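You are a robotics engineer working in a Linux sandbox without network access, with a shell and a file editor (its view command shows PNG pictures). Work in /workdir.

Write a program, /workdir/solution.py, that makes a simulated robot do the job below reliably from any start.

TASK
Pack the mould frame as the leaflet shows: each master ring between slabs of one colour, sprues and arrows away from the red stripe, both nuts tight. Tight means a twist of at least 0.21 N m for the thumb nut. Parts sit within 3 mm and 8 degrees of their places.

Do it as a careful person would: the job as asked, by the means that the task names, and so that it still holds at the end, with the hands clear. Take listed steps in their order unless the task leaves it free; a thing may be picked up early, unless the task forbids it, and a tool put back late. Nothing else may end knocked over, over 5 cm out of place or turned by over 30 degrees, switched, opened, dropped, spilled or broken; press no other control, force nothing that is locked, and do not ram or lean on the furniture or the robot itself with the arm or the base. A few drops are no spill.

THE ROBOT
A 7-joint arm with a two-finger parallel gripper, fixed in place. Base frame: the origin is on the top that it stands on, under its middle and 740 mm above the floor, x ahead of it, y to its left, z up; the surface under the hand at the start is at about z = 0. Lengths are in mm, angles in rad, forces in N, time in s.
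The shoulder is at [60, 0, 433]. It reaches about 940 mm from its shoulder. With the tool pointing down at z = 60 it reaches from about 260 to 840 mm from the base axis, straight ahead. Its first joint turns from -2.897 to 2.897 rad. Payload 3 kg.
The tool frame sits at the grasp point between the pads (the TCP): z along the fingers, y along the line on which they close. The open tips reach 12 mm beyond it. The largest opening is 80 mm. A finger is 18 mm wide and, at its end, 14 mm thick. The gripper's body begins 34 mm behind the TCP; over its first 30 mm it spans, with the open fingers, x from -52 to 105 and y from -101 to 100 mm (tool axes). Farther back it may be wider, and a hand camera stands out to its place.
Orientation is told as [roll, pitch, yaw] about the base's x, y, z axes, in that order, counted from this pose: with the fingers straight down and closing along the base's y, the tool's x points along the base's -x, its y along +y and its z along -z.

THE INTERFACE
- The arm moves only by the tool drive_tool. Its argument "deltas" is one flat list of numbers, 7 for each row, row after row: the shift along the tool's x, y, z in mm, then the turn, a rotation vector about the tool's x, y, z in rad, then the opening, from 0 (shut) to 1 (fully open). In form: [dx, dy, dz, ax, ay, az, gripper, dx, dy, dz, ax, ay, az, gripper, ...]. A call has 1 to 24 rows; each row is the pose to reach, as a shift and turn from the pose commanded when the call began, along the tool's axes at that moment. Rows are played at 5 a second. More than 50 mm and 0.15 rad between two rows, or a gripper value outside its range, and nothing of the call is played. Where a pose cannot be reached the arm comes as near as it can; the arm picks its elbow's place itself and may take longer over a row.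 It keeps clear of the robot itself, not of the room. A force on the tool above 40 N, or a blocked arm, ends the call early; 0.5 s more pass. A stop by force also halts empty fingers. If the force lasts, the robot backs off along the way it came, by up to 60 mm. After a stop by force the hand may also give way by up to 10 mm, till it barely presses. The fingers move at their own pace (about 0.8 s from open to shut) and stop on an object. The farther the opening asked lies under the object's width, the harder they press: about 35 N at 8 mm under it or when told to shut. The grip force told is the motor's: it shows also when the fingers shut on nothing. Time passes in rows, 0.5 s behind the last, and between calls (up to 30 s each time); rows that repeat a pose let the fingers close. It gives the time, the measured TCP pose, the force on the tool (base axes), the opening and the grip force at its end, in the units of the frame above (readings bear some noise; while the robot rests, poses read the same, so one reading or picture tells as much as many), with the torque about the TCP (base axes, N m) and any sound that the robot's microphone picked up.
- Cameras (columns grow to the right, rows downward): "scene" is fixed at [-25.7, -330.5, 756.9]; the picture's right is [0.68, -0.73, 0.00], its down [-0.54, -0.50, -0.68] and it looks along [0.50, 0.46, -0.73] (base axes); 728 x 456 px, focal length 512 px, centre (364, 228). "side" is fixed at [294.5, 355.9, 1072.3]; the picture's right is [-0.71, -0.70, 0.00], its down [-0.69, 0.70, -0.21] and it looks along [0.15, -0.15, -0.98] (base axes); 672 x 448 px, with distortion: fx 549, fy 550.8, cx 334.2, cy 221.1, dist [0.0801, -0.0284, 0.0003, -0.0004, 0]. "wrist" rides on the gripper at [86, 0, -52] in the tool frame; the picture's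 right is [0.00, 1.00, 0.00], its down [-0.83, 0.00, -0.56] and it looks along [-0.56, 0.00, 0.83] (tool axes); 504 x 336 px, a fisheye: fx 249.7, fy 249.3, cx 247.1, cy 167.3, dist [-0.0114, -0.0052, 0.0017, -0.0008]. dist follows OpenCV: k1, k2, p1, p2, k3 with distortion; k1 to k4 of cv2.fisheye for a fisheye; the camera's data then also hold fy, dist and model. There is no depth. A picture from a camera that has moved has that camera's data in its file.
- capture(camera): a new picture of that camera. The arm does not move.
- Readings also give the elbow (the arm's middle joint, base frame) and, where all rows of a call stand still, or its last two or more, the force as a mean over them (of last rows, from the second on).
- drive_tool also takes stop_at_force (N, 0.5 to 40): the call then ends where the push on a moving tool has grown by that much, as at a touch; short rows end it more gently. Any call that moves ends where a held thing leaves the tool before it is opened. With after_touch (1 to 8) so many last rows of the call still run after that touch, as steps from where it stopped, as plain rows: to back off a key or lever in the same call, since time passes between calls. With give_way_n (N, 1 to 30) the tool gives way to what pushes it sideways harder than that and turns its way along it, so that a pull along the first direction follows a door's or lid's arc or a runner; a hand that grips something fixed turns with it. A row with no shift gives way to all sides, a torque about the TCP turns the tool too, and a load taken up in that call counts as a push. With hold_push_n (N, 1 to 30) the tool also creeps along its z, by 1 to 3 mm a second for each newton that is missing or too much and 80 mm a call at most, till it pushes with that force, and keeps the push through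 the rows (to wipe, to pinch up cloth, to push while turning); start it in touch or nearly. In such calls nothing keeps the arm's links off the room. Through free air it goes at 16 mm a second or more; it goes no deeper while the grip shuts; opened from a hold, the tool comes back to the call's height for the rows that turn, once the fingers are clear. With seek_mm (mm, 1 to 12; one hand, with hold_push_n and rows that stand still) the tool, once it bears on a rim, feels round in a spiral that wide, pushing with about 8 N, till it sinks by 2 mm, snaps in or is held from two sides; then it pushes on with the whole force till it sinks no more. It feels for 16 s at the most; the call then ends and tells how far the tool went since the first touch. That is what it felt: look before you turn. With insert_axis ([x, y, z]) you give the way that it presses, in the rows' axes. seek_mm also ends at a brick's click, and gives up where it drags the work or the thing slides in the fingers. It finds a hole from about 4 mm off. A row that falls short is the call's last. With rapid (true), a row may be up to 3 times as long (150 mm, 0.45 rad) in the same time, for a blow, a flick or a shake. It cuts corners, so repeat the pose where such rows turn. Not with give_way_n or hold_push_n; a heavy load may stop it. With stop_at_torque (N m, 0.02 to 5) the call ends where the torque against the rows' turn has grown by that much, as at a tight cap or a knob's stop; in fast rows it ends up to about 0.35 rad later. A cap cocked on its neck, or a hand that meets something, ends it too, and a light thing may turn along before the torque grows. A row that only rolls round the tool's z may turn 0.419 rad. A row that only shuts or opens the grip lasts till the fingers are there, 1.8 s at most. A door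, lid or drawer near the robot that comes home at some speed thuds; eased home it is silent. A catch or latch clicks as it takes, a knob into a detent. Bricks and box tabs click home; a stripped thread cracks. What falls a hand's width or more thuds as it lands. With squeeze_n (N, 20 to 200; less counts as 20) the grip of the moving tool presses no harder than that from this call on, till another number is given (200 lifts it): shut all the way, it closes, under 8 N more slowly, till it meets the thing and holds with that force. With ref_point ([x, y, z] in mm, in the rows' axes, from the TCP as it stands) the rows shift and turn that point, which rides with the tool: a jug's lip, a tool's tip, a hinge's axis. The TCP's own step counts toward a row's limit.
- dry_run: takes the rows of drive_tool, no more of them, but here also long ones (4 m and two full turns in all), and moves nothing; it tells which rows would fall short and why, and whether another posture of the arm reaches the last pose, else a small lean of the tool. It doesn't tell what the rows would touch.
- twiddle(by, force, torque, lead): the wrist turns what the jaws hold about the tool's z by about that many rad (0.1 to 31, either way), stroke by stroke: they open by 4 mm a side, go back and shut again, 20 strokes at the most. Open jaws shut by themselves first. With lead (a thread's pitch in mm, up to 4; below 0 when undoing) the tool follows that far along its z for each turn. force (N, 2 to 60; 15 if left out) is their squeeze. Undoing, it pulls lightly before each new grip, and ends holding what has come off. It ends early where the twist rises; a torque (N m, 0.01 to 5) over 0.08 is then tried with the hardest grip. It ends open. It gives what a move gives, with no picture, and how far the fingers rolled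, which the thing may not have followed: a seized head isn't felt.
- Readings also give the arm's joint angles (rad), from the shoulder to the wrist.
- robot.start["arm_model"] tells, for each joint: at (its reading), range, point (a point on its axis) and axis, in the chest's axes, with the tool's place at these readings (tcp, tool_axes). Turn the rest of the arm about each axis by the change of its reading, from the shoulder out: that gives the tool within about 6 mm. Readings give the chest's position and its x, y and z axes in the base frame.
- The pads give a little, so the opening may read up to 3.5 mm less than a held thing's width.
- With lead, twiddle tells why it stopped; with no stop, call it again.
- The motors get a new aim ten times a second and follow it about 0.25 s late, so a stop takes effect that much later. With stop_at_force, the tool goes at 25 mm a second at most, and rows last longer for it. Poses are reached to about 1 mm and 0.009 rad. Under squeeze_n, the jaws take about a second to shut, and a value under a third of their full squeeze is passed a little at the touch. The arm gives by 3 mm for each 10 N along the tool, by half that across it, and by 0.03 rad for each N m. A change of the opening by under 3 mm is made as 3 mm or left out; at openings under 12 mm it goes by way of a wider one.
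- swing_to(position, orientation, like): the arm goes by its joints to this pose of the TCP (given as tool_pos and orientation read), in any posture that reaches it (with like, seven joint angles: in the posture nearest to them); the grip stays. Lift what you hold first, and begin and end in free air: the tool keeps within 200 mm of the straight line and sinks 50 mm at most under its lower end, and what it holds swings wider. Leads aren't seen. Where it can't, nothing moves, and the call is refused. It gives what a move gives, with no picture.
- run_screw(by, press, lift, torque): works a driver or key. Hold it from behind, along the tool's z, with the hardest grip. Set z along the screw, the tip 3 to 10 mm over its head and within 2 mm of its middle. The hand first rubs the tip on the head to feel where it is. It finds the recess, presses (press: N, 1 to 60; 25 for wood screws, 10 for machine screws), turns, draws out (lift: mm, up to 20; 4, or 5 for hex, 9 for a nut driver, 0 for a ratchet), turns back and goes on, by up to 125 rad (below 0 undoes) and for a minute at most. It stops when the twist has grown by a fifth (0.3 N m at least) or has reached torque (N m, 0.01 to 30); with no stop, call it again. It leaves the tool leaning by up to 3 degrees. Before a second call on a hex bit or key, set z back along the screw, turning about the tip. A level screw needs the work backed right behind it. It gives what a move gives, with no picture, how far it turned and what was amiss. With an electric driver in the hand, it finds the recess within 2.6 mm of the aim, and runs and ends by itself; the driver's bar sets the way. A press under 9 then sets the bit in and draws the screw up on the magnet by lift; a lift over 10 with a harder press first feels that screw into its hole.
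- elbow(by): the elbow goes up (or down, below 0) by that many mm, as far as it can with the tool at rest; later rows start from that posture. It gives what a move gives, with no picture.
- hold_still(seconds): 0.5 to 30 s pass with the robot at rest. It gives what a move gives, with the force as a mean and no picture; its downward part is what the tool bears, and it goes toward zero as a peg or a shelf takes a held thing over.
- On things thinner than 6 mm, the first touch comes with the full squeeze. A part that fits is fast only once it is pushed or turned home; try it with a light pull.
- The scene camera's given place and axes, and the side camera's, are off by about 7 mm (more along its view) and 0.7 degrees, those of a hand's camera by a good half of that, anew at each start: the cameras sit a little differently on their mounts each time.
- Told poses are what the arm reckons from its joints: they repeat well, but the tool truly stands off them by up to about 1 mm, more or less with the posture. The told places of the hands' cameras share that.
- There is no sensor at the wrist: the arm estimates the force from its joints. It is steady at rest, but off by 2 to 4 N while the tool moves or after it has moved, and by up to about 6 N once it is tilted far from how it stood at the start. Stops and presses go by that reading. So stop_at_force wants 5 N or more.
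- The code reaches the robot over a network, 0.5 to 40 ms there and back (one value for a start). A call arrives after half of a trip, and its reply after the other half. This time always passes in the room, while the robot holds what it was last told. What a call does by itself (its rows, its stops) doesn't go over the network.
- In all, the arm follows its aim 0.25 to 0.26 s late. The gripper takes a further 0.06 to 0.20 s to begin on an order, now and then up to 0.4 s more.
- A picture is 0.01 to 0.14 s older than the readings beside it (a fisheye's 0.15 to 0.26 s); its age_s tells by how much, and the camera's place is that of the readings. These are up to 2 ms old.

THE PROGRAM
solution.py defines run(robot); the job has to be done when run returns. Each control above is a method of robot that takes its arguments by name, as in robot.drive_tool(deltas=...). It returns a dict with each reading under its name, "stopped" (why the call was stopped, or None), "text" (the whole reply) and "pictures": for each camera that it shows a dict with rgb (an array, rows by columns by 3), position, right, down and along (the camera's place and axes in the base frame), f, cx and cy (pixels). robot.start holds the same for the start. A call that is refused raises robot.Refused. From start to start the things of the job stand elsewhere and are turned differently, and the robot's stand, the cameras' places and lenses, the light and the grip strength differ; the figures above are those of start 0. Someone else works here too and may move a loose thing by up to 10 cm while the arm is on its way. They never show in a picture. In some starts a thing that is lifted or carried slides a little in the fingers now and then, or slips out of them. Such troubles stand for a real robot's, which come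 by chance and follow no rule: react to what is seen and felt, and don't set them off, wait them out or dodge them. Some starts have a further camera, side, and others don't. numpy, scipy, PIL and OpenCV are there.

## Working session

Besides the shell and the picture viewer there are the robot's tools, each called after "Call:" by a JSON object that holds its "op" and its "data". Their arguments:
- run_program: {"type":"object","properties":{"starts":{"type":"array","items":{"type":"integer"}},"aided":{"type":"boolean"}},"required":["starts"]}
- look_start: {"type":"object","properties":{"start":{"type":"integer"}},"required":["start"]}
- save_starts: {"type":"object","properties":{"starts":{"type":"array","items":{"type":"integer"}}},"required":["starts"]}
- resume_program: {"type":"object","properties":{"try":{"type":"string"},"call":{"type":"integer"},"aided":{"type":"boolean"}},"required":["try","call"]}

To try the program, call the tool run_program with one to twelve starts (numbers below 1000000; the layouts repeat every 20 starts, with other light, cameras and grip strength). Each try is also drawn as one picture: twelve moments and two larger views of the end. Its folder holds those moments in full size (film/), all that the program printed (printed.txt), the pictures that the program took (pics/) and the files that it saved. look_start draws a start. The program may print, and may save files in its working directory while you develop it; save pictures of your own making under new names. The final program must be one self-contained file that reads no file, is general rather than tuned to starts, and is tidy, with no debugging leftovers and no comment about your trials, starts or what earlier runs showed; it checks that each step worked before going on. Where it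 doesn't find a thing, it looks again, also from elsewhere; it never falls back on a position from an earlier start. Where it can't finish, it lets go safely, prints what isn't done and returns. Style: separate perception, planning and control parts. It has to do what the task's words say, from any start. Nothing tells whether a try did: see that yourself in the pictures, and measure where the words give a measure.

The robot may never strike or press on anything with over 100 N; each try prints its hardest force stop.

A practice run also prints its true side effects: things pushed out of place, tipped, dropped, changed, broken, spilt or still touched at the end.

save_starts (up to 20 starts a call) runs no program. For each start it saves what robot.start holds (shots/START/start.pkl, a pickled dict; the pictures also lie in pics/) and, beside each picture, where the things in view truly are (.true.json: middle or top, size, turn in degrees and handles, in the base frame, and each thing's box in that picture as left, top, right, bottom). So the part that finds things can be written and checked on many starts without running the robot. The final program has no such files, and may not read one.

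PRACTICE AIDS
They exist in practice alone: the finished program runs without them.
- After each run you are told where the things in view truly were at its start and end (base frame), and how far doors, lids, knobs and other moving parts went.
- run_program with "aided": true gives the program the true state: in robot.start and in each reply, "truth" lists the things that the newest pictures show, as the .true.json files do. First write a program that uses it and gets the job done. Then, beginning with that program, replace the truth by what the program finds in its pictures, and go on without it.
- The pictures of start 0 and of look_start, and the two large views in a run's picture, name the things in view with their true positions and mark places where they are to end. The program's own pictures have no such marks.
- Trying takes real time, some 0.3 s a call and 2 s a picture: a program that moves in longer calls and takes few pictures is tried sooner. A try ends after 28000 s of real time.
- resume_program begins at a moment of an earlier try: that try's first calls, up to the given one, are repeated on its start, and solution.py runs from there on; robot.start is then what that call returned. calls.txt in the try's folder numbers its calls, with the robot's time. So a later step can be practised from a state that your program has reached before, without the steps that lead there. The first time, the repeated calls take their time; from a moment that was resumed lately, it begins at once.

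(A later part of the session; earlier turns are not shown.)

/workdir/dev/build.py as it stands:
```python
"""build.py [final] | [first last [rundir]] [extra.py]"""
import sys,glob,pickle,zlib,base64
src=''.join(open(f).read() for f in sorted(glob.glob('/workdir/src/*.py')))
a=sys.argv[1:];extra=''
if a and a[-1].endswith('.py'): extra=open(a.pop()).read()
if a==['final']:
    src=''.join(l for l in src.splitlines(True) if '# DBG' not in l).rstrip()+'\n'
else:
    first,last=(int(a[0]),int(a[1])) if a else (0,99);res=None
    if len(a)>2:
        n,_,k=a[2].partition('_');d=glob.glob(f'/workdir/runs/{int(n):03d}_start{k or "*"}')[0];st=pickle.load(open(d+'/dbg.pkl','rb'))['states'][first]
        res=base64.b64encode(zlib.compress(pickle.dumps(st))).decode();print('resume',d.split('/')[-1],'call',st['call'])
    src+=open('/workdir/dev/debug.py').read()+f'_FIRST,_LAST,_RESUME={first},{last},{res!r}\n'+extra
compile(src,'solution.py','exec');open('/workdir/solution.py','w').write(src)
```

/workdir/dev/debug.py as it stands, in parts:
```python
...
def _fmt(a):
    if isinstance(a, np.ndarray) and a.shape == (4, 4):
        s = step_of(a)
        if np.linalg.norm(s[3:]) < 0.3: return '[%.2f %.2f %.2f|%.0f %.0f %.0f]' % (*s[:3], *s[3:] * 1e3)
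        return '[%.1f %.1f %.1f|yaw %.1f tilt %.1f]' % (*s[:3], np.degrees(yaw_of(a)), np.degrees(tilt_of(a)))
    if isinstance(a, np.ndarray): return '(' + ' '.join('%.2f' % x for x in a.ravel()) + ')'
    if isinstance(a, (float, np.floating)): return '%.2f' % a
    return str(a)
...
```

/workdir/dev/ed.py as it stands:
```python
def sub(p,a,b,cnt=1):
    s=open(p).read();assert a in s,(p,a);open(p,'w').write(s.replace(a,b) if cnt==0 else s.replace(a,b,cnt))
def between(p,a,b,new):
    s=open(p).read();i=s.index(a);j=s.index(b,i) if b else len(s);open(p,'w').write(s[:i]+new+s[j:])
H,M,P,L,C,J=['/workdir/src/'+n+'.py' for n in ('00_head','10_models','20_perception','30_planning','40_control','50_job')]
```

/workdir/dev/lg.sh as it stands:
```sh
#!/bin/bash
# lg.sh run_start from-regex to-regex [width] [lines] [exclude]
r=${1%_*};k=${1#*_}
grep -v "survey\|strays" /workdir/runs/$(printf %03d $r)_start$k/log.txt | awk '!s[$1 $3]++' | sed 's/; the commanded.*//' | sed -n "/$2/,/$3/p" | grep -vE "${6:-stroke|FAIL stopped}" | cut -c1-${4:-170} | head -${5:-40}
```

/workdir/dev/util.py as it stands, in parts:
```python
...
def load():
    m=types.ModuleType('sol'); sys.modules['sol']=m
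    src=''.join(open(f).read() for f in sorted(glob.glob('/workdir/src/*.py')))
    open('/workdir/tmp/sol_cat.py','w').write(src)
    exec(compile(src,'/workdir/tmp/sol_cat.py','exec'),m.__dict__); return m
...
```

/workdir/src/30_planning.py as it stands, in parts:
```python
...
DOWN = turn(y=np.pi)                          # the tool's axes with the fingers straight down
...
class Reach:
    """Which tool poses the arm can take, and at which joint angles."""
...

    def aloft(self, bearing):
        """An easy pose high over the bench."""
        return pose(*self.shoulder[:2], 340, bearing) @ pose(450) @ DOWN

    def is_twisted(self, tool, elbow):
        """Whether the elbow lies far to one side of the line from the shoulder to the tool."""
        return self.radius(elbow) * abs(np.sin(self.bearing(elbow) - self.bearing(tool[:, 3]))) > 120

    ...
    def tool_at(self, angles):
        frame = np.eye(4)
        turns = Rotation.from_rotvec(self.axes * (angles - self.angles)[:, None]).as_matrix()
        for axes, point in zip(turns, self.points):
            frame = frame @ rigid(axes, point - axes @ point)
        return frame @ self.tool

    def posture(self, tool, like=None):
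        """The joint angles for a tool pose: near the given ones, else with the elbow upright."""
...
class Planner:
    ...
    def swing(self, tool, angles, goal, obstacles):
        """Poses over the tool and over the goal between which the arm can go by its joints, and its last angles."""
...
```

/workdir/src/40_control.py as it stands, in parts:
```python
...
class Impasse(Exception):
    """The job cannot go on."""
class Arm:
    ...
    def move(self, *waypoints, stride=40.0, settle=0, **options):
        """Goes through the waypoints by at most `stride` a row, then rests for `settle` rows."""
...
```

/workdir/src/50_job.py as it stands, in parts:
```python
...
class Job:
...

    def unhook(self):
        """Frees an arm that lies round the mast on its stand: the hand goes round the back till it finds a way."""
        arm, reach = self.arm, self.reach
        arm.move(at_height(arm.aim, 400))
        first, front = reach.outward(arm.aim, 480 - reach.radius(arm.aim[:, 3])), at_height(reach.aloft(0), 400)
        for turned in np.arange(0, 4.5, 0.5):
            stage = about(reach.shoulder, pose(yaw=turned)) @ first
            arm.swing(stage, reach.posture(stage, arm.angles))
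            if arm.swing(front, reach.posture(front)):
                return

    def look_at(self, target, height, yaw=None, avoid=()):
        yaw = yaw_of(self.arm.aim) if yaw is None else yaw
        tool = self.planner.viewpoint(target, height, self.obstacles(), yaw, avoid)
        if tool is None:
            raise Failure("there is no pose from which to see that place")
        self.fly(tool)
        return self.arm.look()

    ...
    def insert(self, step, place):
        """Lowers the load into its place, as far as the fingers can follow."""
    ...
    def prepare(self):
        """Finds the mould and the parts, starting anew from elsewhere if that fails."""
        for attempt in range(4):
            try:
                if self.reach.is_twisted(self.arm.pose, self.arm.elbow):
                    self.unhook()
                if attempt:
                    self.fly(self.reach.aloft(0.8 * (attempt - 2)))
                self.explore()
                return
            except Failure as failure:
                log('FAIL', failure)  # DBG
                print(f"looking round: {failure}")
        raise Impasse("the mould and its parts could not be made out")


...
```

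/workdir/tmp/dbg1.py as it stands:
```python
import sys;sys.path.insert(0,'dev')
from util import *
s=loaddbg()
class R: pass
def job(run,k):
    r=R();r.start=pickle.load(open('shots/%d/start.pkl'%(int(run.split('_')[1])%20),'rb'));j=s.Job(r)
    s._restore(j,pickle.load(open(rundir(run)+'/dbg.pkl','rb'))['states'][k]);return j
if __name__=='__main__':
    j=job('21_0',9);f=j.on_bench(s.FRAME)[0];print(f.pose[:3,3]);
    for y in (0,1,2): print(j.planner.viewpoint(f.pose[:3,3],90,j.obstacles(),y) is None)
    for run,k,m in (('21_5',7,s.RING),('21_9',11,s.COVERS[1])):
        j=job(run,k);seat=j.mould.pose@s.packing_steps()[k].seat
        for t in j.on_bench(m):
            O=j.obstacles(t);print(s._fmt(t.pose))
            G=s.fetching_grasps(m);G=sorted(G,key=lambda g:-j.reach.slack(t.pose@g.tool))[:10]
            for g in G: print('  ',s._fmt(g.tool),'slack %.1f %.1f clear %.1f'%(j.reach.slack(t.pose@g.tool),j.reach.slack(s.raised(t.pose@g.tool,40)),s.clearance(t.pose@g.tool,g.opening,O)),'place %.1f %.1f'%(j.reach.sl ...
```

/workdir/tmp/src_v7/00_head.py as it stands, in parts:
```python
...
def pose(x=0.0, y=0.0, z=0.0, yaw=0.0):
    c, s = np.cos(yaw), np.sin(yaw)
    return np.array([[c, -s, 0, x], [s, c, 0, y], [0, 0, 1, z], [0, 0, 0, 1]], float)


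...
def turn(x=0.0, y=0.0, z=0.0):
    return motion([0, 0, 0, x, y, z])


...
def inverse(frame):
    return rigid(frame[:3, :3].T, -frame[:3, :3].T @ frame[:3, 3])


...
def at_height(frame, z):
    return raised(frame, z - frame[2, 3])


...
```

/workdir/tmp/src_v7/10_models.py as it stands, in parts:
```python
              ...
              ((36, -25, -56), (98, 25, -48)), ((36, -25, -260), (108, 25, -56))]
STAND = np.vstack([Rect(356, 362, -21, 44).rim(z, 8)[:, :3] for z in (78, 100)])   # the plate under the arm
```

```bash
cd /workdir && dev/lg.sh 47_115 "step 13" "DONE" 250 60 "confirm|inhand|shut|grasp"; python3 dev/build.py 0 0
```

```text
616 0s == step 13 press plate real 0
628 884s align [-0.33 -0.53 -0.83|-3 3 -8] mould [0.04 0.09 -0.52|-2 -0 0] 0.67 #3
640 896s caught 0.00 1.34 [-0.16 -0.13 -1.34|7 1 1] (2.40 0.20 2.30) (-0.09 0.39 0.32)
641 900s sunk 0.14 (0.30 0.50 -3.70)
653 918s pressed 0.22 (-1.10 -1.20 7.70)
662 929s pressed 0.32 (-1.90 0.00 10.60)
667 935s placed [-0.70 -0.57 -0.53|12 1 -3] 0.78 0.70 #4
667 935s == step 14 thumb nut real 76
680 960s align [-0.02 0.02 -1.01|1 -2 -1] mould [0.22 0.07 -1.08|-1 2 -3] 0.51 #8
688 970s sunk 0.76 (3.50 -2.40 -1.10)
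689 970s preload 2.66 (2.20 -3.20 3.10)
692 974s stroke 1.66 (-0.10 -0.60 4.60) (-0.07 0.06 0.09) 28.90
699 985s stroke -0.84 (0.00 -3.00 -0.90) (0.22 0.07 -0.01) 28.90
706 997s stroke -1.09 (3.30 0.40 0.90) (0.00 0.00 0.08) 28.90
713 1008s stroke -0.65 (0.70 -1.10 -0.90) (-0.01 -0.41 0.21) 28.90
720 1019s stroke -1.31 (3.20 0.80 -1.60) (0.10 -0.04 0.14) 28.90
727 1030s stroke -0.77 (4.20 0.20 -1.00) (0.02 0.11 0.15) 28.90
734 1041s stroke -0.73 (3.80 1.90 0.10) (-0.02 -0.08 0.09) 28.90
779 1083s torque True 0.07 (0.01 0.01 0.01 -0.01 0.04 0.07 0.10 -0.01 -0.06 -0.07 0.02 0.02 0.14 0.06 0.11 0.16 0.11 0.10 0.06 0.11 0.21 0.32 0.37 0.30 0.22 0.15 0.06 0.07 -0.02 0.22 0.32)
782 1085s NUT [(-37.0, 51.0)] [(23.0, 44.0)] [(-66.0, 44.0)] 29.00
787 1090s placed [0.88 0.50 -0.01|-1 2 -0] 0.72 0.91 #9
787 1090s == step 15 thumb nut real 459
801 1116s align [-0.51 0.96 0.60|3 6 -0] mould [-0.70 -0.41 0.06|-4 3 -3] 0.59 #13
807 1122s sunk -0.40 (0.00 -0.40 -3.60)
808 1123s preload 1.50 (-1.80 -2.90 1.00)
811 1127s stroke 0.70 (0.50 -2.20 -0.80) (-0.09 0.01 0.12) 29.60
818 1138s stroke -1.64 (-0.50 -1.00 -0.40) (0.00 -0.15 0.22) 29.60
825 1149s stroke -0.89 (-1.10 2.80 1.40) (-0.05 0.02 0.11) 29.60
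832 1160s stroke -1.65 (-1.80 -0.80 0.20) (0.20 -0.06 0.13) 29.60
839 1171s stroke -1.01 (-1.70 1.90 -2.00) (0.11 -0.02 0.21) 29.60
846 1182s stroke -1.07 (-1.20 -1.20 0.00) (0.12 0.13 0.22) 29.60
853 1193s stroke -1.23 (-0.40 0.50 -0.70) (0.20 -0.07 0.18) 29.60
895 1233s torque True 0.09 (-0.01 -0.01 -0.06 -0.05 -0.07 -0.06 -0.01 0.01 -0.06 -0.05 0.03 -0.00 0.03 0.01 0.18 0.21 0.14 0.09 0.30 0.25 0.21 0.05 0.07 -0.01 -0.05 0.17 0.22 0.25)
898 1236s NUT [(-63.0, 51.0)] [(-4.0, 44.0)] [(-91.0, 44.0)] 28.00
903 1241s placed [0.79 0.51 -0.04|-1 2 -0] 0.70 0.92 #14
903 1241s DONE
```

Call:
{"op": "run_program", "data": {"starts": [1208,388], "aided": true}}

```text
start 1208: the program ran to its end; ended at 39 s after 29 calls; force stops 0; side effects: none; picture: runs/048_start1208/film.png
truly, at the start (base frame, mm): guide pin middle [358.0, 749.0, 23.0], turned 88.0 degrees; guide pin middle [355.0, 689.0, 23.0], turned 88.0 degrees; window frame middle [54.0, 315.0, 6.0], turned -90.0 degrees; window frame middle [275.0, 192.0, 6.0], turned -80.0 degrees; pink rubber bed middle [91.0, 626.0, 6.0], turned -60.0 degrees; pink rubber cover middle [279.0, 706.0, 6.0], turned -96.0 degrees; master ring middle [75.0, 506.0, 5.0], turned 146.0 degrees; orange rubber bed middle [121.0, 714.0, 6.0], turned -93.0 degrees; orange rubber cover middle [274.0, 787.0, 6.0], turned -124.0 degrees; master ring middle [155.0, 468.0, 5.0], turned -171.0 degrees; blue rubber bed middle [120.0, 813.0, 6.0], turned -105.0 degrees; blue rubber cover middle [265.0, 628.0, 6.0], turned -87.0 degrees; master ring middle [128.0, 364.0, 5.0], turned -176.0 degrees; press plate middle [364.0, 442.0, 14.0], turned -87.0 degrees; thumb nut middle [371.0, 294.0, 8.0], turned 89.0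 degrees; thumb nut middle [388.0, 240.0, 8.0], turned 77.0 degrees
truly, at the end (base frame, mm): guide pin middle [358.0, 749.0, 23.0], turned 88.0 degrees; guide pin middle [355.0, 689.0, 23.0], turned 88.0 degrees; window frame middle [54.0, 315.0, 6.0], turned -90.0 degrees; window frame middle [275.0, 192.0, 6.0], turned -80.0 degrees; pink rubber bed middle [91.0, 626.0, 6.0], turned -60.0 degrees; pink rubber cover middle [279.0, 706.0, 6.0], turned -96.0 degrees; master ring middle [75.0, 506.0, 5.0], turned 146.0 degrees; orange rubber bed middle [121.0, 714.0, 6.0], turned -93.0 degrees; orange rubber cover middle [274.0, 787.0, 6.0], turned -124.0 degrees; master ring middle [155.0, 468.0, 5.0], turned -171.0 degrees; blue rubber bed middle [120.0, 813.0, 6.0], turned -105.0 degrees; blue rubber cover middle [265.0, 628.0, 6.0], turned -87.0 degrees; master ring middle [128.0, 364.0, 5.0], turned -176.0 degrees; press plate middle [364.0, 442.0, 14.0], turned -87.0 degrees; thumb nut middle [371.0, 294.0, 8.0], turned 89.0 degrees; thumb nut middle [388.0, 240.0, 8.0], turned 77.0 degrees
looking round: a pose is out of reach
looking round: a pose is out of reach
looking round: a pose is out of reach
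looking round: a pose is out of reach

start 388: the program ran to its end; ended at 34 s after 29 calls; force stops 0; side effects: none; picture: runs/048_start388/film.png
truly, at the start (base frame, mm): guide pin middle [358.0, 749.0, 23.0], turned 88.0 degrees; guide pin middle [355.0, 689.0, 23.0], turned 88.0 degrees; window frame middle [54.0, 315.0, 6.0], turned -90.0 degrees; window frame middle [275.0, 192.0, 6.0], turned -80.0 degrees; pink rubber bed middle [91.0, 626.0, 6.0], turned -60.0 degrees; pink rubber cover middle [279.0, 706.0, 6.0], turned -96.0 degrees; master ring middle [75.0, 506.0, 5.0], turned 146.0 degrees; orange rubber bed middle [121.0, 714.0, 6.0], turned -93.0 degrees; orange rubber cover middle [274.0, 787.0, 6.0], turned -124.0 degrees; master ring middle [155.0, 468.0, 5.0], turned -171.0 degrees; blue rubber bed middle [120.0, 813.0, 6.0], turned -105.0 degrees; blue rubber cover middle [265.0, 628.0, 6.0], turned -87.0 degrees; master ring middle [128.0, 364.0, 5.0], turned -176.0 degrees; press plate middle [364.0, 442.0, 14.0], turned -87.0 degrees; thumb nut middle [371.0, 294.0, 8.0], turned 89.0 degrees; thumb nut middle [388.0, 240.0, 8.0], turned 77.0 degrees
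truly, at the end (base frame, mm): guide pin middle [358.0, 749.0, 23.0], turned 88.0 degrees; guide pin middle [355.0, 689.0, 23.0], turned 88.0 degrees; window frame middle [54.0, 315.0, 6.0], turned -90.0 degrees; window frame middle [275.0, 192.0, 6.0], turned -80.0 degrees; pink rubber bed middle [91.0, 626.0, 6.0], turned -60.0 degrees; pink rubber cover middle [279.0, 706.0, 6.0], turned -96.0 degrees; master ring middle [75.0, 506.0, 5.0], turned 146.0 degrees; orange rubber bed middle [121.0, 714.0, 6.0], turned -93.0 degrees; orange rubber cover middle [274.0, 787.0, 6.0], turned -124.0 degrees; master ring middle [155.0, 468.0, 5.0], turned -171.0 degrees; blue rubber bed middle [120.0, 813.0, 6.0], turned -105.0 degrees; blue rubber cover middle [265.0, 628.0, 6.0], turned -87.0 degrees; master ring middle [128.0, 364.0, 5.0], turned -176.0 degrees; press plate middle [364.0, 442.0, 14.0], turned -87.0 degrees; thumb nut middle [371.0, 294.0, 8.0], turned 89.0 degrees; thumb nut middle [388.0, 240.0, 8.0], turned 77.0 degrees
looking round: a pose is out of reach
looking round: a pose is out of reach
looking round: a pose is out of reach
looking round: a pose is out of reach
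```

```bash
cd /workdir && grep -v "^  \|^$\|^Refused" runs/048_start388/log.txt | cut -c1-150 | head -24; head -9 runs/048_start388/replies.txt | sed 's/ F \[.*\] g / /; s/{.*}//' | cut -c1-250
```

```text
1 1s swing refused [-137.3 437.7 400.0|yaw 0.1 tilt 179.7] (0.58 -0.71 1.27 2.30 0.73 1.20 1.45) r(s.r, name)(**kw); _N[0] += 1; _T[0] = d.get('time',
1 1s swing refused [509.9 0.1 400.0|yaw -0.0 tilt 180.0] (0.00 -0.26 -0.00 2.44 0.00 0.96 0.00) r(s.r, name)(**kw); _N[0] += 1; _T[0] = d.get('time', 
2 2s swing refused [509.9 0.1 400.0|yaw -0.0 tilt 180.0] (0.00 -0.26 -0.00 2.44 0.00 0.96 0.00) r(s.r, name)(**kw); _N[0] += 1; _T[0] = d.get('time', 
3 4s swing refused [509.9 0.1 400.0|yaw -0.0 tilt 180.0] (0.00 -0.26 -0.00 2.44 0.00 0.96 0.00) r(s.r, name)(**kw); _N[0] += 1; _T[0] = d.get('time', 
4 6s swing refused [509.9 0.1 400.0|yaw -0.0 tilt 180.0] (0.00 -0.26 -0.00 2.44 0.00 0.96 0.00) r(s.r, name)(**kw); _N[0] += 1; _T[0] = d.get('time', 
5 7s swing refused [509.9 0.1 400.0|yaw -0.0 tilt 180.0] (0.00 -0.26 -0.00 2.44 0.00 0.96 0.00) r(s.r, name)(**kw); _N[0] += 1; _T[0] = d.get('time', 
6 9s swing refused [509.9 0.1 400.0|yaw -0.0 tilt 180.0] (0.00 -0.26 -0.00 2.44 0.00 0.96 0.00) r(s.r, name)(**kw); _N[0] += 1; _T[0] = d.get('time', 
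7 12s swing refused [509.9 0.1 400.0|yaw -0.0 tilt 180.0] (0.00 -0.26 -0.00 2.44 0.00 0.96 0.00) r(s.r, name)(**kw); _N[0] += 1; _T[0] = d.get('time',
8 14s swing refused [509.9 0.1 400.0|yaw -0.0 tilt 180.0] (0.00 -0.26 -0.00 2.44 0.00 0.96 0.00) r(s.r, name)(**kw); _N[0] += 1; _T[0] = d.get('time',
8 14s swing refused [520.0 -136.7 400.0|yaw -130.7 tilt 179.7] (3.31 0.18 2.69 2.34 -0.10 0.96 2.07) r(s.r, name)(**kw); _N[0] += 1; _T[0] = d.get('ti
8 14s swing refused [509.9 0.1 400.0|yaw -0.0 tilt 180.0] (0.00 -0.26 -0.00 2.44 0.00 0.96 0.00) r(s.r, name)(**kw); _N[0] += 1; _T[0] = d.get('time',
8 14s swing refused [237.8 450.0 290.0|yaw -0.3 tilt 180.0] (1.19 0.03 0.00 2.44 0.00 0.67 1.20) r(s.r, name)(**kw); _N[0] += 1; _T[0] = d.get('time',
9 22s !! drive_tool out of reach, approached as far as the arm can: row 8 (row 8: joint 1, 3 at its end (1 is at the shoulder); short by 18.0 mm and 0
9 22s FAIL a pose is out of reach
9 22s swing refused [373.4 -322.7 340.0|yaw -45.8 tilt 180.0] (-0.80 -0.16 -0.00 2.51 0.00 0.79 0.00) r(s.r, name)(**kw); _N[0] += 1; _T[0] = d.get('t
10 26s swing refused [237.8 450.0 290.0|yaw -0.3 tilt 180.0] (1.19 0.03 0.00 2.44 0.00 0.67 1.20) r(s.r, name)(**kw); _N[0] += 1; _T[0] = d.get('time'
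11 32s !! drive_tool out of reach, approached as far as the arm can: row 7 (row 7: joint 1, 3 at its end (1 is at the shoulder); short by 14.0 mm and 
11 32s FAIL a pose is out of reach
11 32s swing refused [509.9 0.1 340.0|yaw -0.0 tilt 180.0] (0.00 -0.16 -0.00 2.51 0.00 0.79 0.00) r(s.r, name)(**kw); _N[0] += 1; _T[0] = d.get('time'
12 33s !! drive_tool out of reach, approached as far as the arm can: row 1 (row 1: joint 1, 3 at its end (1 is at the shoulder); short by 29.0 mm and 
12 33s FAIL a pose is out of reach
12 33s swing refused [373.4 322.9 340.0|yaw 45.8 tilt 180.0] (0.80 -0.16 -0.00 2.51 0.00 0.79 0.00) r(s.r, name)(**kw); _N[0] += 1; _T[0] = d.get('tim
13 34s !! drive_tool out of reach, approached as far as the arm can: row 1 (row 1: joint 1, 3 at its end (1 is at the shoulder); short by 28.0 mm and 
13 34s FAIL a pose is out of reach
1 drive_tool  rows 2 t 1.0 p [-86.4, 324.4, 399.7] o [0.005, -0.002, 0.002] 79.9 0.1 q [0.922, -1.007, 0.96, 2.644, 0.794, 1.325, 1.333] | 
2 swing_to  rows 0 t 2.3 p [-323.4, 288.9, 400.4] o [0.002, -0.009, 0.504] 79.9 0.1 q [1.073, -0.698, 1.278, 2.292, 0.714, 1.194, 1.457] | 
3 swing_to  rows 0 t 3.9 p [-414.9, 70.3, 400.0] o [0.007, -0.004, 1.0] 79.9 0.0 q [1.583, -0.689, 1.272, 2.3, 0.714, 1.18, 1.461] | 
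4 swing_to  rows 0 t 5.6 p [-390.7, -166.0, 399.6] o [0.002, -0.005, 1.499] 79.9 0.1 q [2.075, -0.689, 1.278, 2.295, 0.71, 1.187, 1.463] | 
5 swing_to  rows 0 t 7.2 p [-255.6, -361.9, 399.7] o [0.009, -0.007, 2.007] 79.9 0.1 q [2.58, -0.696, 1.276, 2.299, 0.717, 1.183, 1.452] | 
6 swing_to  rows 0 t 9.0 p [-43.6, -468.4, 399.5] o [0.005, -0.004, 2.503] 79.9 0.0 q [2.855, -1.255, 1.253, 2.243, 1.127, 1.606, 1.192] | 
7 swing_to  rows 0 t 12.4 p [193.8, -460.8, 399.9] o [0.003, -0.007, 3.0] 79.9 0.0 q [2.351, 0.187, 2.66, 2.342, -0.113, 0.969, 2.082] | 
8 swing_to  rows 0 t 14.2 p [398.2, -340.3, 399.8] o [0.005, -0.005, -2.784] 79.9 0.1 q [2.813, 0.185, 2.695, 2.344, -0.105, 0.963, 2.075] | 
9 drive_tool  rows 24 t 21.8 p [365.0, -182.2, 289.7] o [0.003, -0.003, -2.224] 79.9 0.1 q [2.876, 0.347, 2.836, 2.845, -0.18, 0.635, 1.813] | out of reach, approached as far as the arm can: row 8 (row 8: joint 1, 3 at its end (1 is at the shoulder);
```

View /workdir/runs/046_start388/film.png

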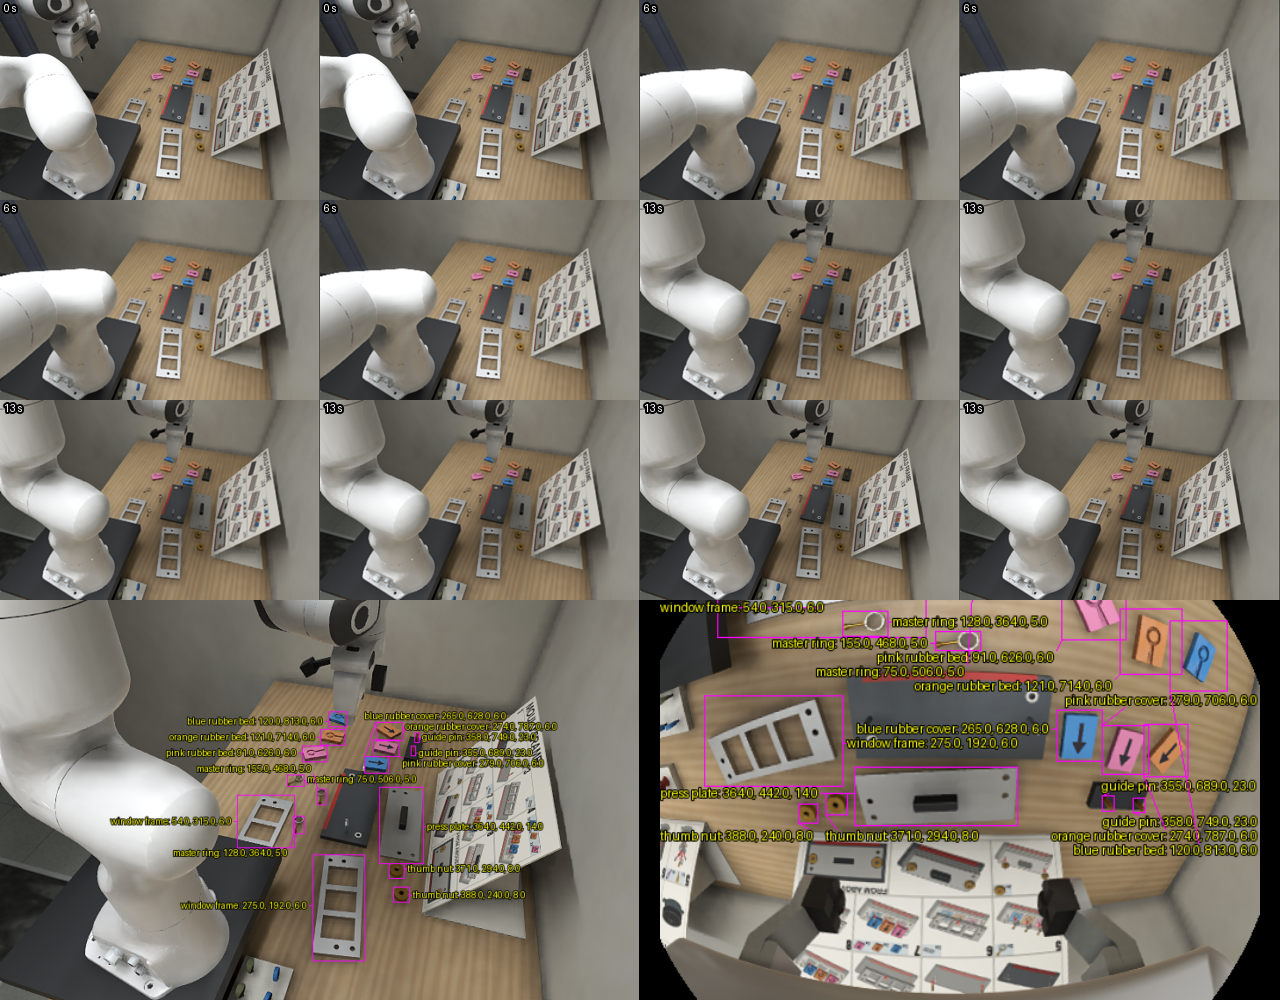

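```bash
cd /workdir && cat runs/046_start388/calls.txt | cut -c1-200; python3 - <<'E'
import pickle,cv2,numpy as np
ims=[]
for k,n in ((388,'side'),(188,'scene'),(268,'side'),(468,'side')):
    s=pickle.load(open(f'shots/{k}/start.pkl','rb'));print(k,n,s['pictures'][n]['position'])
    ims.append(cv2.resize(np.ascontiguousarray(s['pictures'][n]['rgb'][...,::-1]),(672,448)))
cv2.imwrite('tmp/a.png',np.vstack([np.hstack(ims[:2]),np.hstack(ims[2:])]))
E
```

```text
1 1.6 s swing_to
2 3.2 s swing_to
3 4.8 s swing_to
4 6.3 s swing_to
5 7.6 s swing_to
6 13.0 s swing_to
388 side [-173.5  431.4 1386.9]
188 scene [396.  647.8 707.7]
268 side [-189.9  619.2 1371.9]
468 side [-278.4  -67.3  769.4]
```

View /workdir/tmp/a.png

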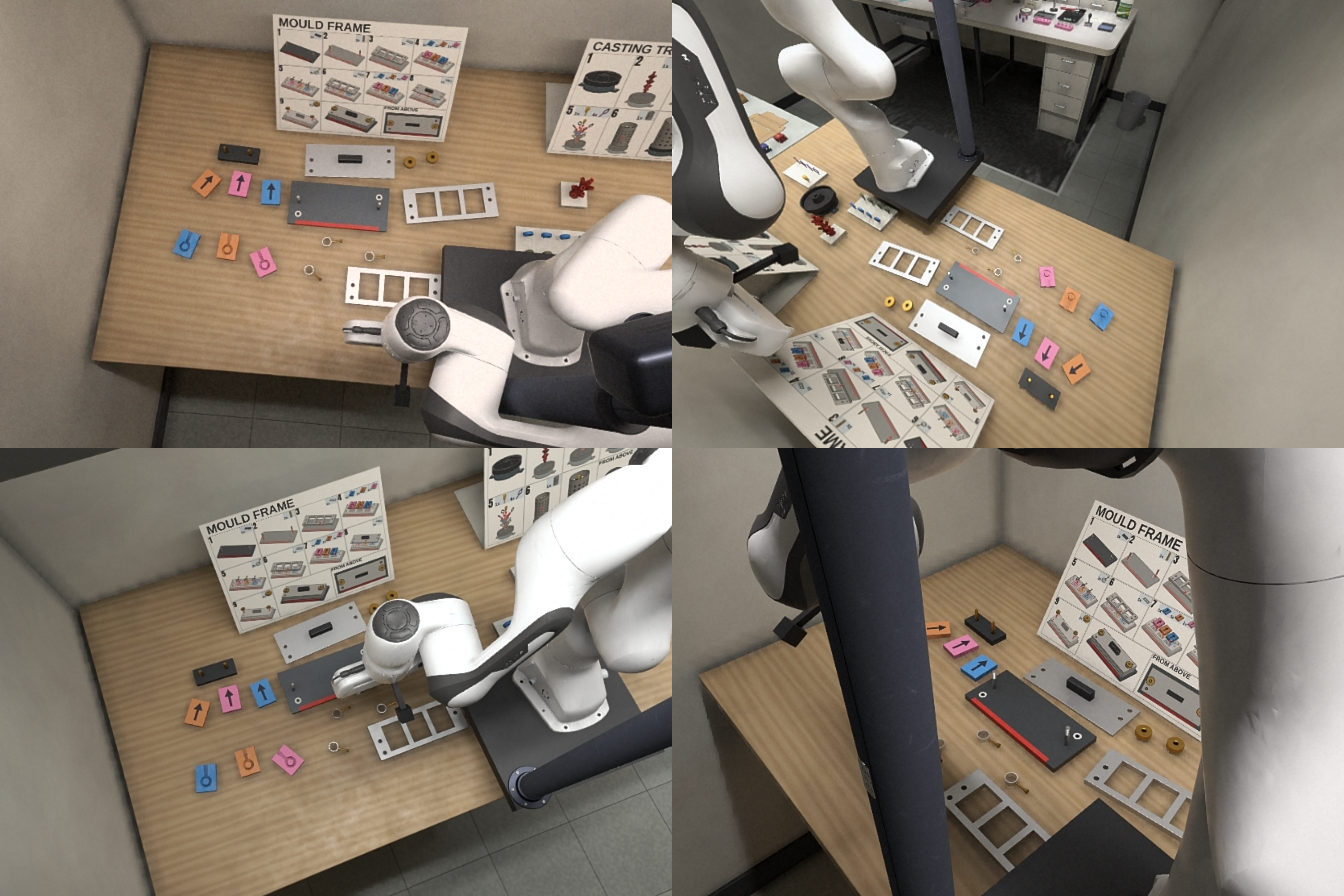

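```bash
cd /workdir && python3 - <<'E'
import sys;sys.path.insert(0,'/workdir/dev')
from ed import *
between(L,'    def aloft(self, bearing):','    def is_twisted','''    def aloft(self, bearing, radius=450, height=340):
        """A pose high over the bench."""
        return pose(*self.shoulder[:2], height, bearing) @ pose(radius) @ DOWN

''')
between(J,'    def unhook(self):','    def look_at(','''    def untwist(self):
        """Brings the elbow upright. An arm that lies round the stand's mast backs off it and passes it tucked in."""
        arm, reach, front = self.arm, self.reach, self.reach.aloft(1.0, height=400)
        arm.move(at_height(arm.aim, 400))
        if arm.swing(front, reach.posture(front)):
            return
        for bearing in MAST_BEARING + np.array([-0.2, 0.2, 0.6]):
            stage = reach.aloft(bearing, 480, 400) @ turn(z=2.0)
            arm.swing(stage, reach.posture(stage, arm.angles))
        for stage in [reach.aloft(MAST_BEARING + turned, 150, 750) for turned in (0.6, -0.3, -1.2)] + [front]:
            if not arm.swing(stage, reach.posture(stage)):
                raise Impasse("the arm finds no way past its mast")

''')
sub(J,'self.unhook()','self.untwist()')
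sub(M,'''   # the plate under the arm
''','''   # the plate under the arm
MAST_BEARING = 2.48                           # of the mast on that plate, seen from the shoulder
''')
E
python3 dev/build.py 0 0; cat > tmp/x.py <<'E'
from dbg1 import *
st=pickle.load(open('shots/388/start.pkl','rb'));r=s.Reach(st)
for t in (.6,-.3,-1.2):
    g=r.aloft(2.48+t,150,750);q=r.posture(g);print(q.round(2),s._fmt(s.inverse(g)@r.tool_at(q)))
E
python3 tmp/x.py
```

```text
[ 3.08 -0.98  0.    1.97 -0.    2.15  0.  ] [-0.00 -0.00 0.00|-0 0 -0]
[ 2.18 -0.98  0.    1.97 -0.    2.15  0.  ] [-0.00 -0.00 0.00|-0 0 -0]
[ 1.28 -0.98  0.    1.97 -0.    2.15  0.  ] [-0.00 -0.00 0.00|-0 0 -0]
```

Call:
{"op": "run_program", "data": {"starts": [1208,388], "aided": true}}

```text
start 1208: the program ran to its end; ended at 126 s after 67 calls; force stops 0; side effects: none; picture: runs/049_start1208/film.png
truly, at the start (base frame, mm): guide pin middle [358.0, 749.0, 23.0], turned 88.0 degrees; guide pin middle [355.0, 689.0, 23.0], turned 88.0 degrees; window frame middle [54.0, 315.0, 6.0], turned -90.0 degrees; window frame middle [275.0, 192.0, 6.0], turned -80.0 degrees; pink rubber bed middle [91.0, 626.0, 6.0], turned -60.0 degrees; pink rubber cover middle [279.0, 706.0, 6.0], turned -96.0 degrees; master ring middle [75.0, 506.0, 5.0], turned 146.0 degrees; orange rubber bed middle [121.0, 714.0, 6.0], turned -93.0 degrees; orange rubber cover middle [274.0, 787.0, 6.0], turned -124.0 degrees; master ring middle [155.0, 468.0, 5.0], turned -171.0 degrees; blue rubber bed middle [120.0, 813.0, 6.0], turned -105.0 degrees; blue rubber cover middle [265.0, 628.0, 6.0], turned -87.0 degrees; master ring middle [128.0, 364.0, 5.0], turned -176.0 degrees; press plate middle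 [364.0, 442.0, 14.0], turned -87.0 degrees; thumb nut middle [371.0, 294.0, 8.0], turned 89.0 degrees; thumb nut middle [388.0, 240.0, 8.0], turned 77.0 degrees
truly, at the end (base frame, mm): guide pin middle [358.0, 749.0, 23.0], turned 88.0 degrees; guide pin middle [214.0, 556.0, 24.0], turned 100.0 degrees; window frame middle [54.0, 315.0, 6.0], turned -90.0 degrees; window frame middle [275.0, 192.0, 6.0], turned -80.0 degrees; pink rubber bed middle [91.0, 626.0, 6.0], turned -60.0 degrees; pink rubber cover middle [279.0, 706.0, 6.0], turned -96.0 degrees; master ring middle [75.0, 506.0, 5.0], turned 146.0 degrees; orange rubber bed middle [121.0, 714.0, 6.0], turned -93.0 degrees; orange rubber cover middle [274.0, 787.0, 6.0], turned -124.0 degrees; master ring middle [155.0, 468.0, 5.0], turned -171.0 degrees; blue rubber bed middle [120.0, 813.0, 6.0], turned -105.0 degrees; blue rubber cover middle [265.0, 628.0, 6.0], turned -87.0 degrees; master ring middle [128.0, 364.0, 5.0], turned -176.0 degrees; press plate middle [364.0, 442.0, 14.0], turned -87.0 degrees; thumb nut middle [371.0, 294.0, 8.0], turned 89.0 degrees; thumb nut middle [388.0, 240.0, 8.0], turned 77.0 degrees

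start 388: the program ran to its end; ended at 127 s after 64 calls; force stops 0; side effects: none; picture: runs/049_start388/film.png
truly, at the start (base frame, mm): guide pin middle [358.0, 749.0, 23.0], turned 88.0 degrees; guide pin middle [355.0, 689.0, 23.0], turned 88.0 degrees; window frame middle [54.0, 315.0, 6.0], turned -90.0 degrees; window frame middle [275.0, 192.0, 6.0], turned -80.0 degrees; pink rubber bed middle [91.0, 626.0, 6.0], turned -60.0 degrees; pink rubber cover middle [279.0, 706.0, 6.0], turned -96.0 degrees; master ring middle [75.0, 506.0, 5.0], turned 146.0 degrees; orange rubber bed middle [121.0, 714.0, 6.0], turned -93.0 degrees; orange rubber cover middle [274.0, 787.0, 6.0], turned -124.0 degrees; master ring middle [155.0, 468.0, 5.0], turned -171.0 degrees; blue rubber bed middle [120.0, 813.0, 6.0], turned -105.0 degrees; blue rubber cover middle [265.0, 628.0, 6.0], turned -87.0 degrees; master ring middle [128.0, 364.0, 5.0], turned -176.0 degrees; press plate middle [364.0, 442.0, 14.0], turned -87.0 degrees; thumb nut middle [371.0, 294.0, 8.0], turned 89.0 degrees; thumb nut middle [388.0, 240.0, 8.0], turned 77.0 degrees
truly, at the end (base frame, mm): guide pin middle [358.0, 749.0, 23.0], turned 88.0 degrees; guide pin middle [203.0, 554.0, 18.0], turned 118.0 degrees; window frame middle [54.0, 315.0, 6.0], turned -90.0 degrees; window frame middle [275.0, 192.0, 6.0], turned -80.0 degrees; pink rubber bed middle [91.0, 626.0, 6.0], turned -60.0 degrees; pink rubber cover middle [279.0, 706.0, 6.0], turned -96.0 degrees; master ring middle [75.0, 506.0, 5.0], turned 146.0 degrees; orange rubber bed middle [121.0, 714.0, 6.0], turned -93.0 degrees; orange rubber cover middle [274.0, 787.0, 6.0], turned -124.0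 degrees; master ring middle [155.0, 468.0, 5.0], turned -171.0 degrees; blue rubber bed middle [120.0, 813.0, 6.0], turned -105.0 degrees; blue rubber cover middle [265.0, 628.0, 6.0], turned -87.0 degrees; master ring middle [128.0, 364.0, 5.0], turned -176.0 degrees; press plate middle [364.0, 442.0, 14.0], turned -87.0 degrees; thumb nut middle [371.0, 294.0, 8.0], turned 89.0 degrees; thumb nut middle [388.0, 240.0, 8.0], turned 77.0 degrees
guide pin: stopped in row 17: the held thing left the tool; the commanded pose is now the measured one
```

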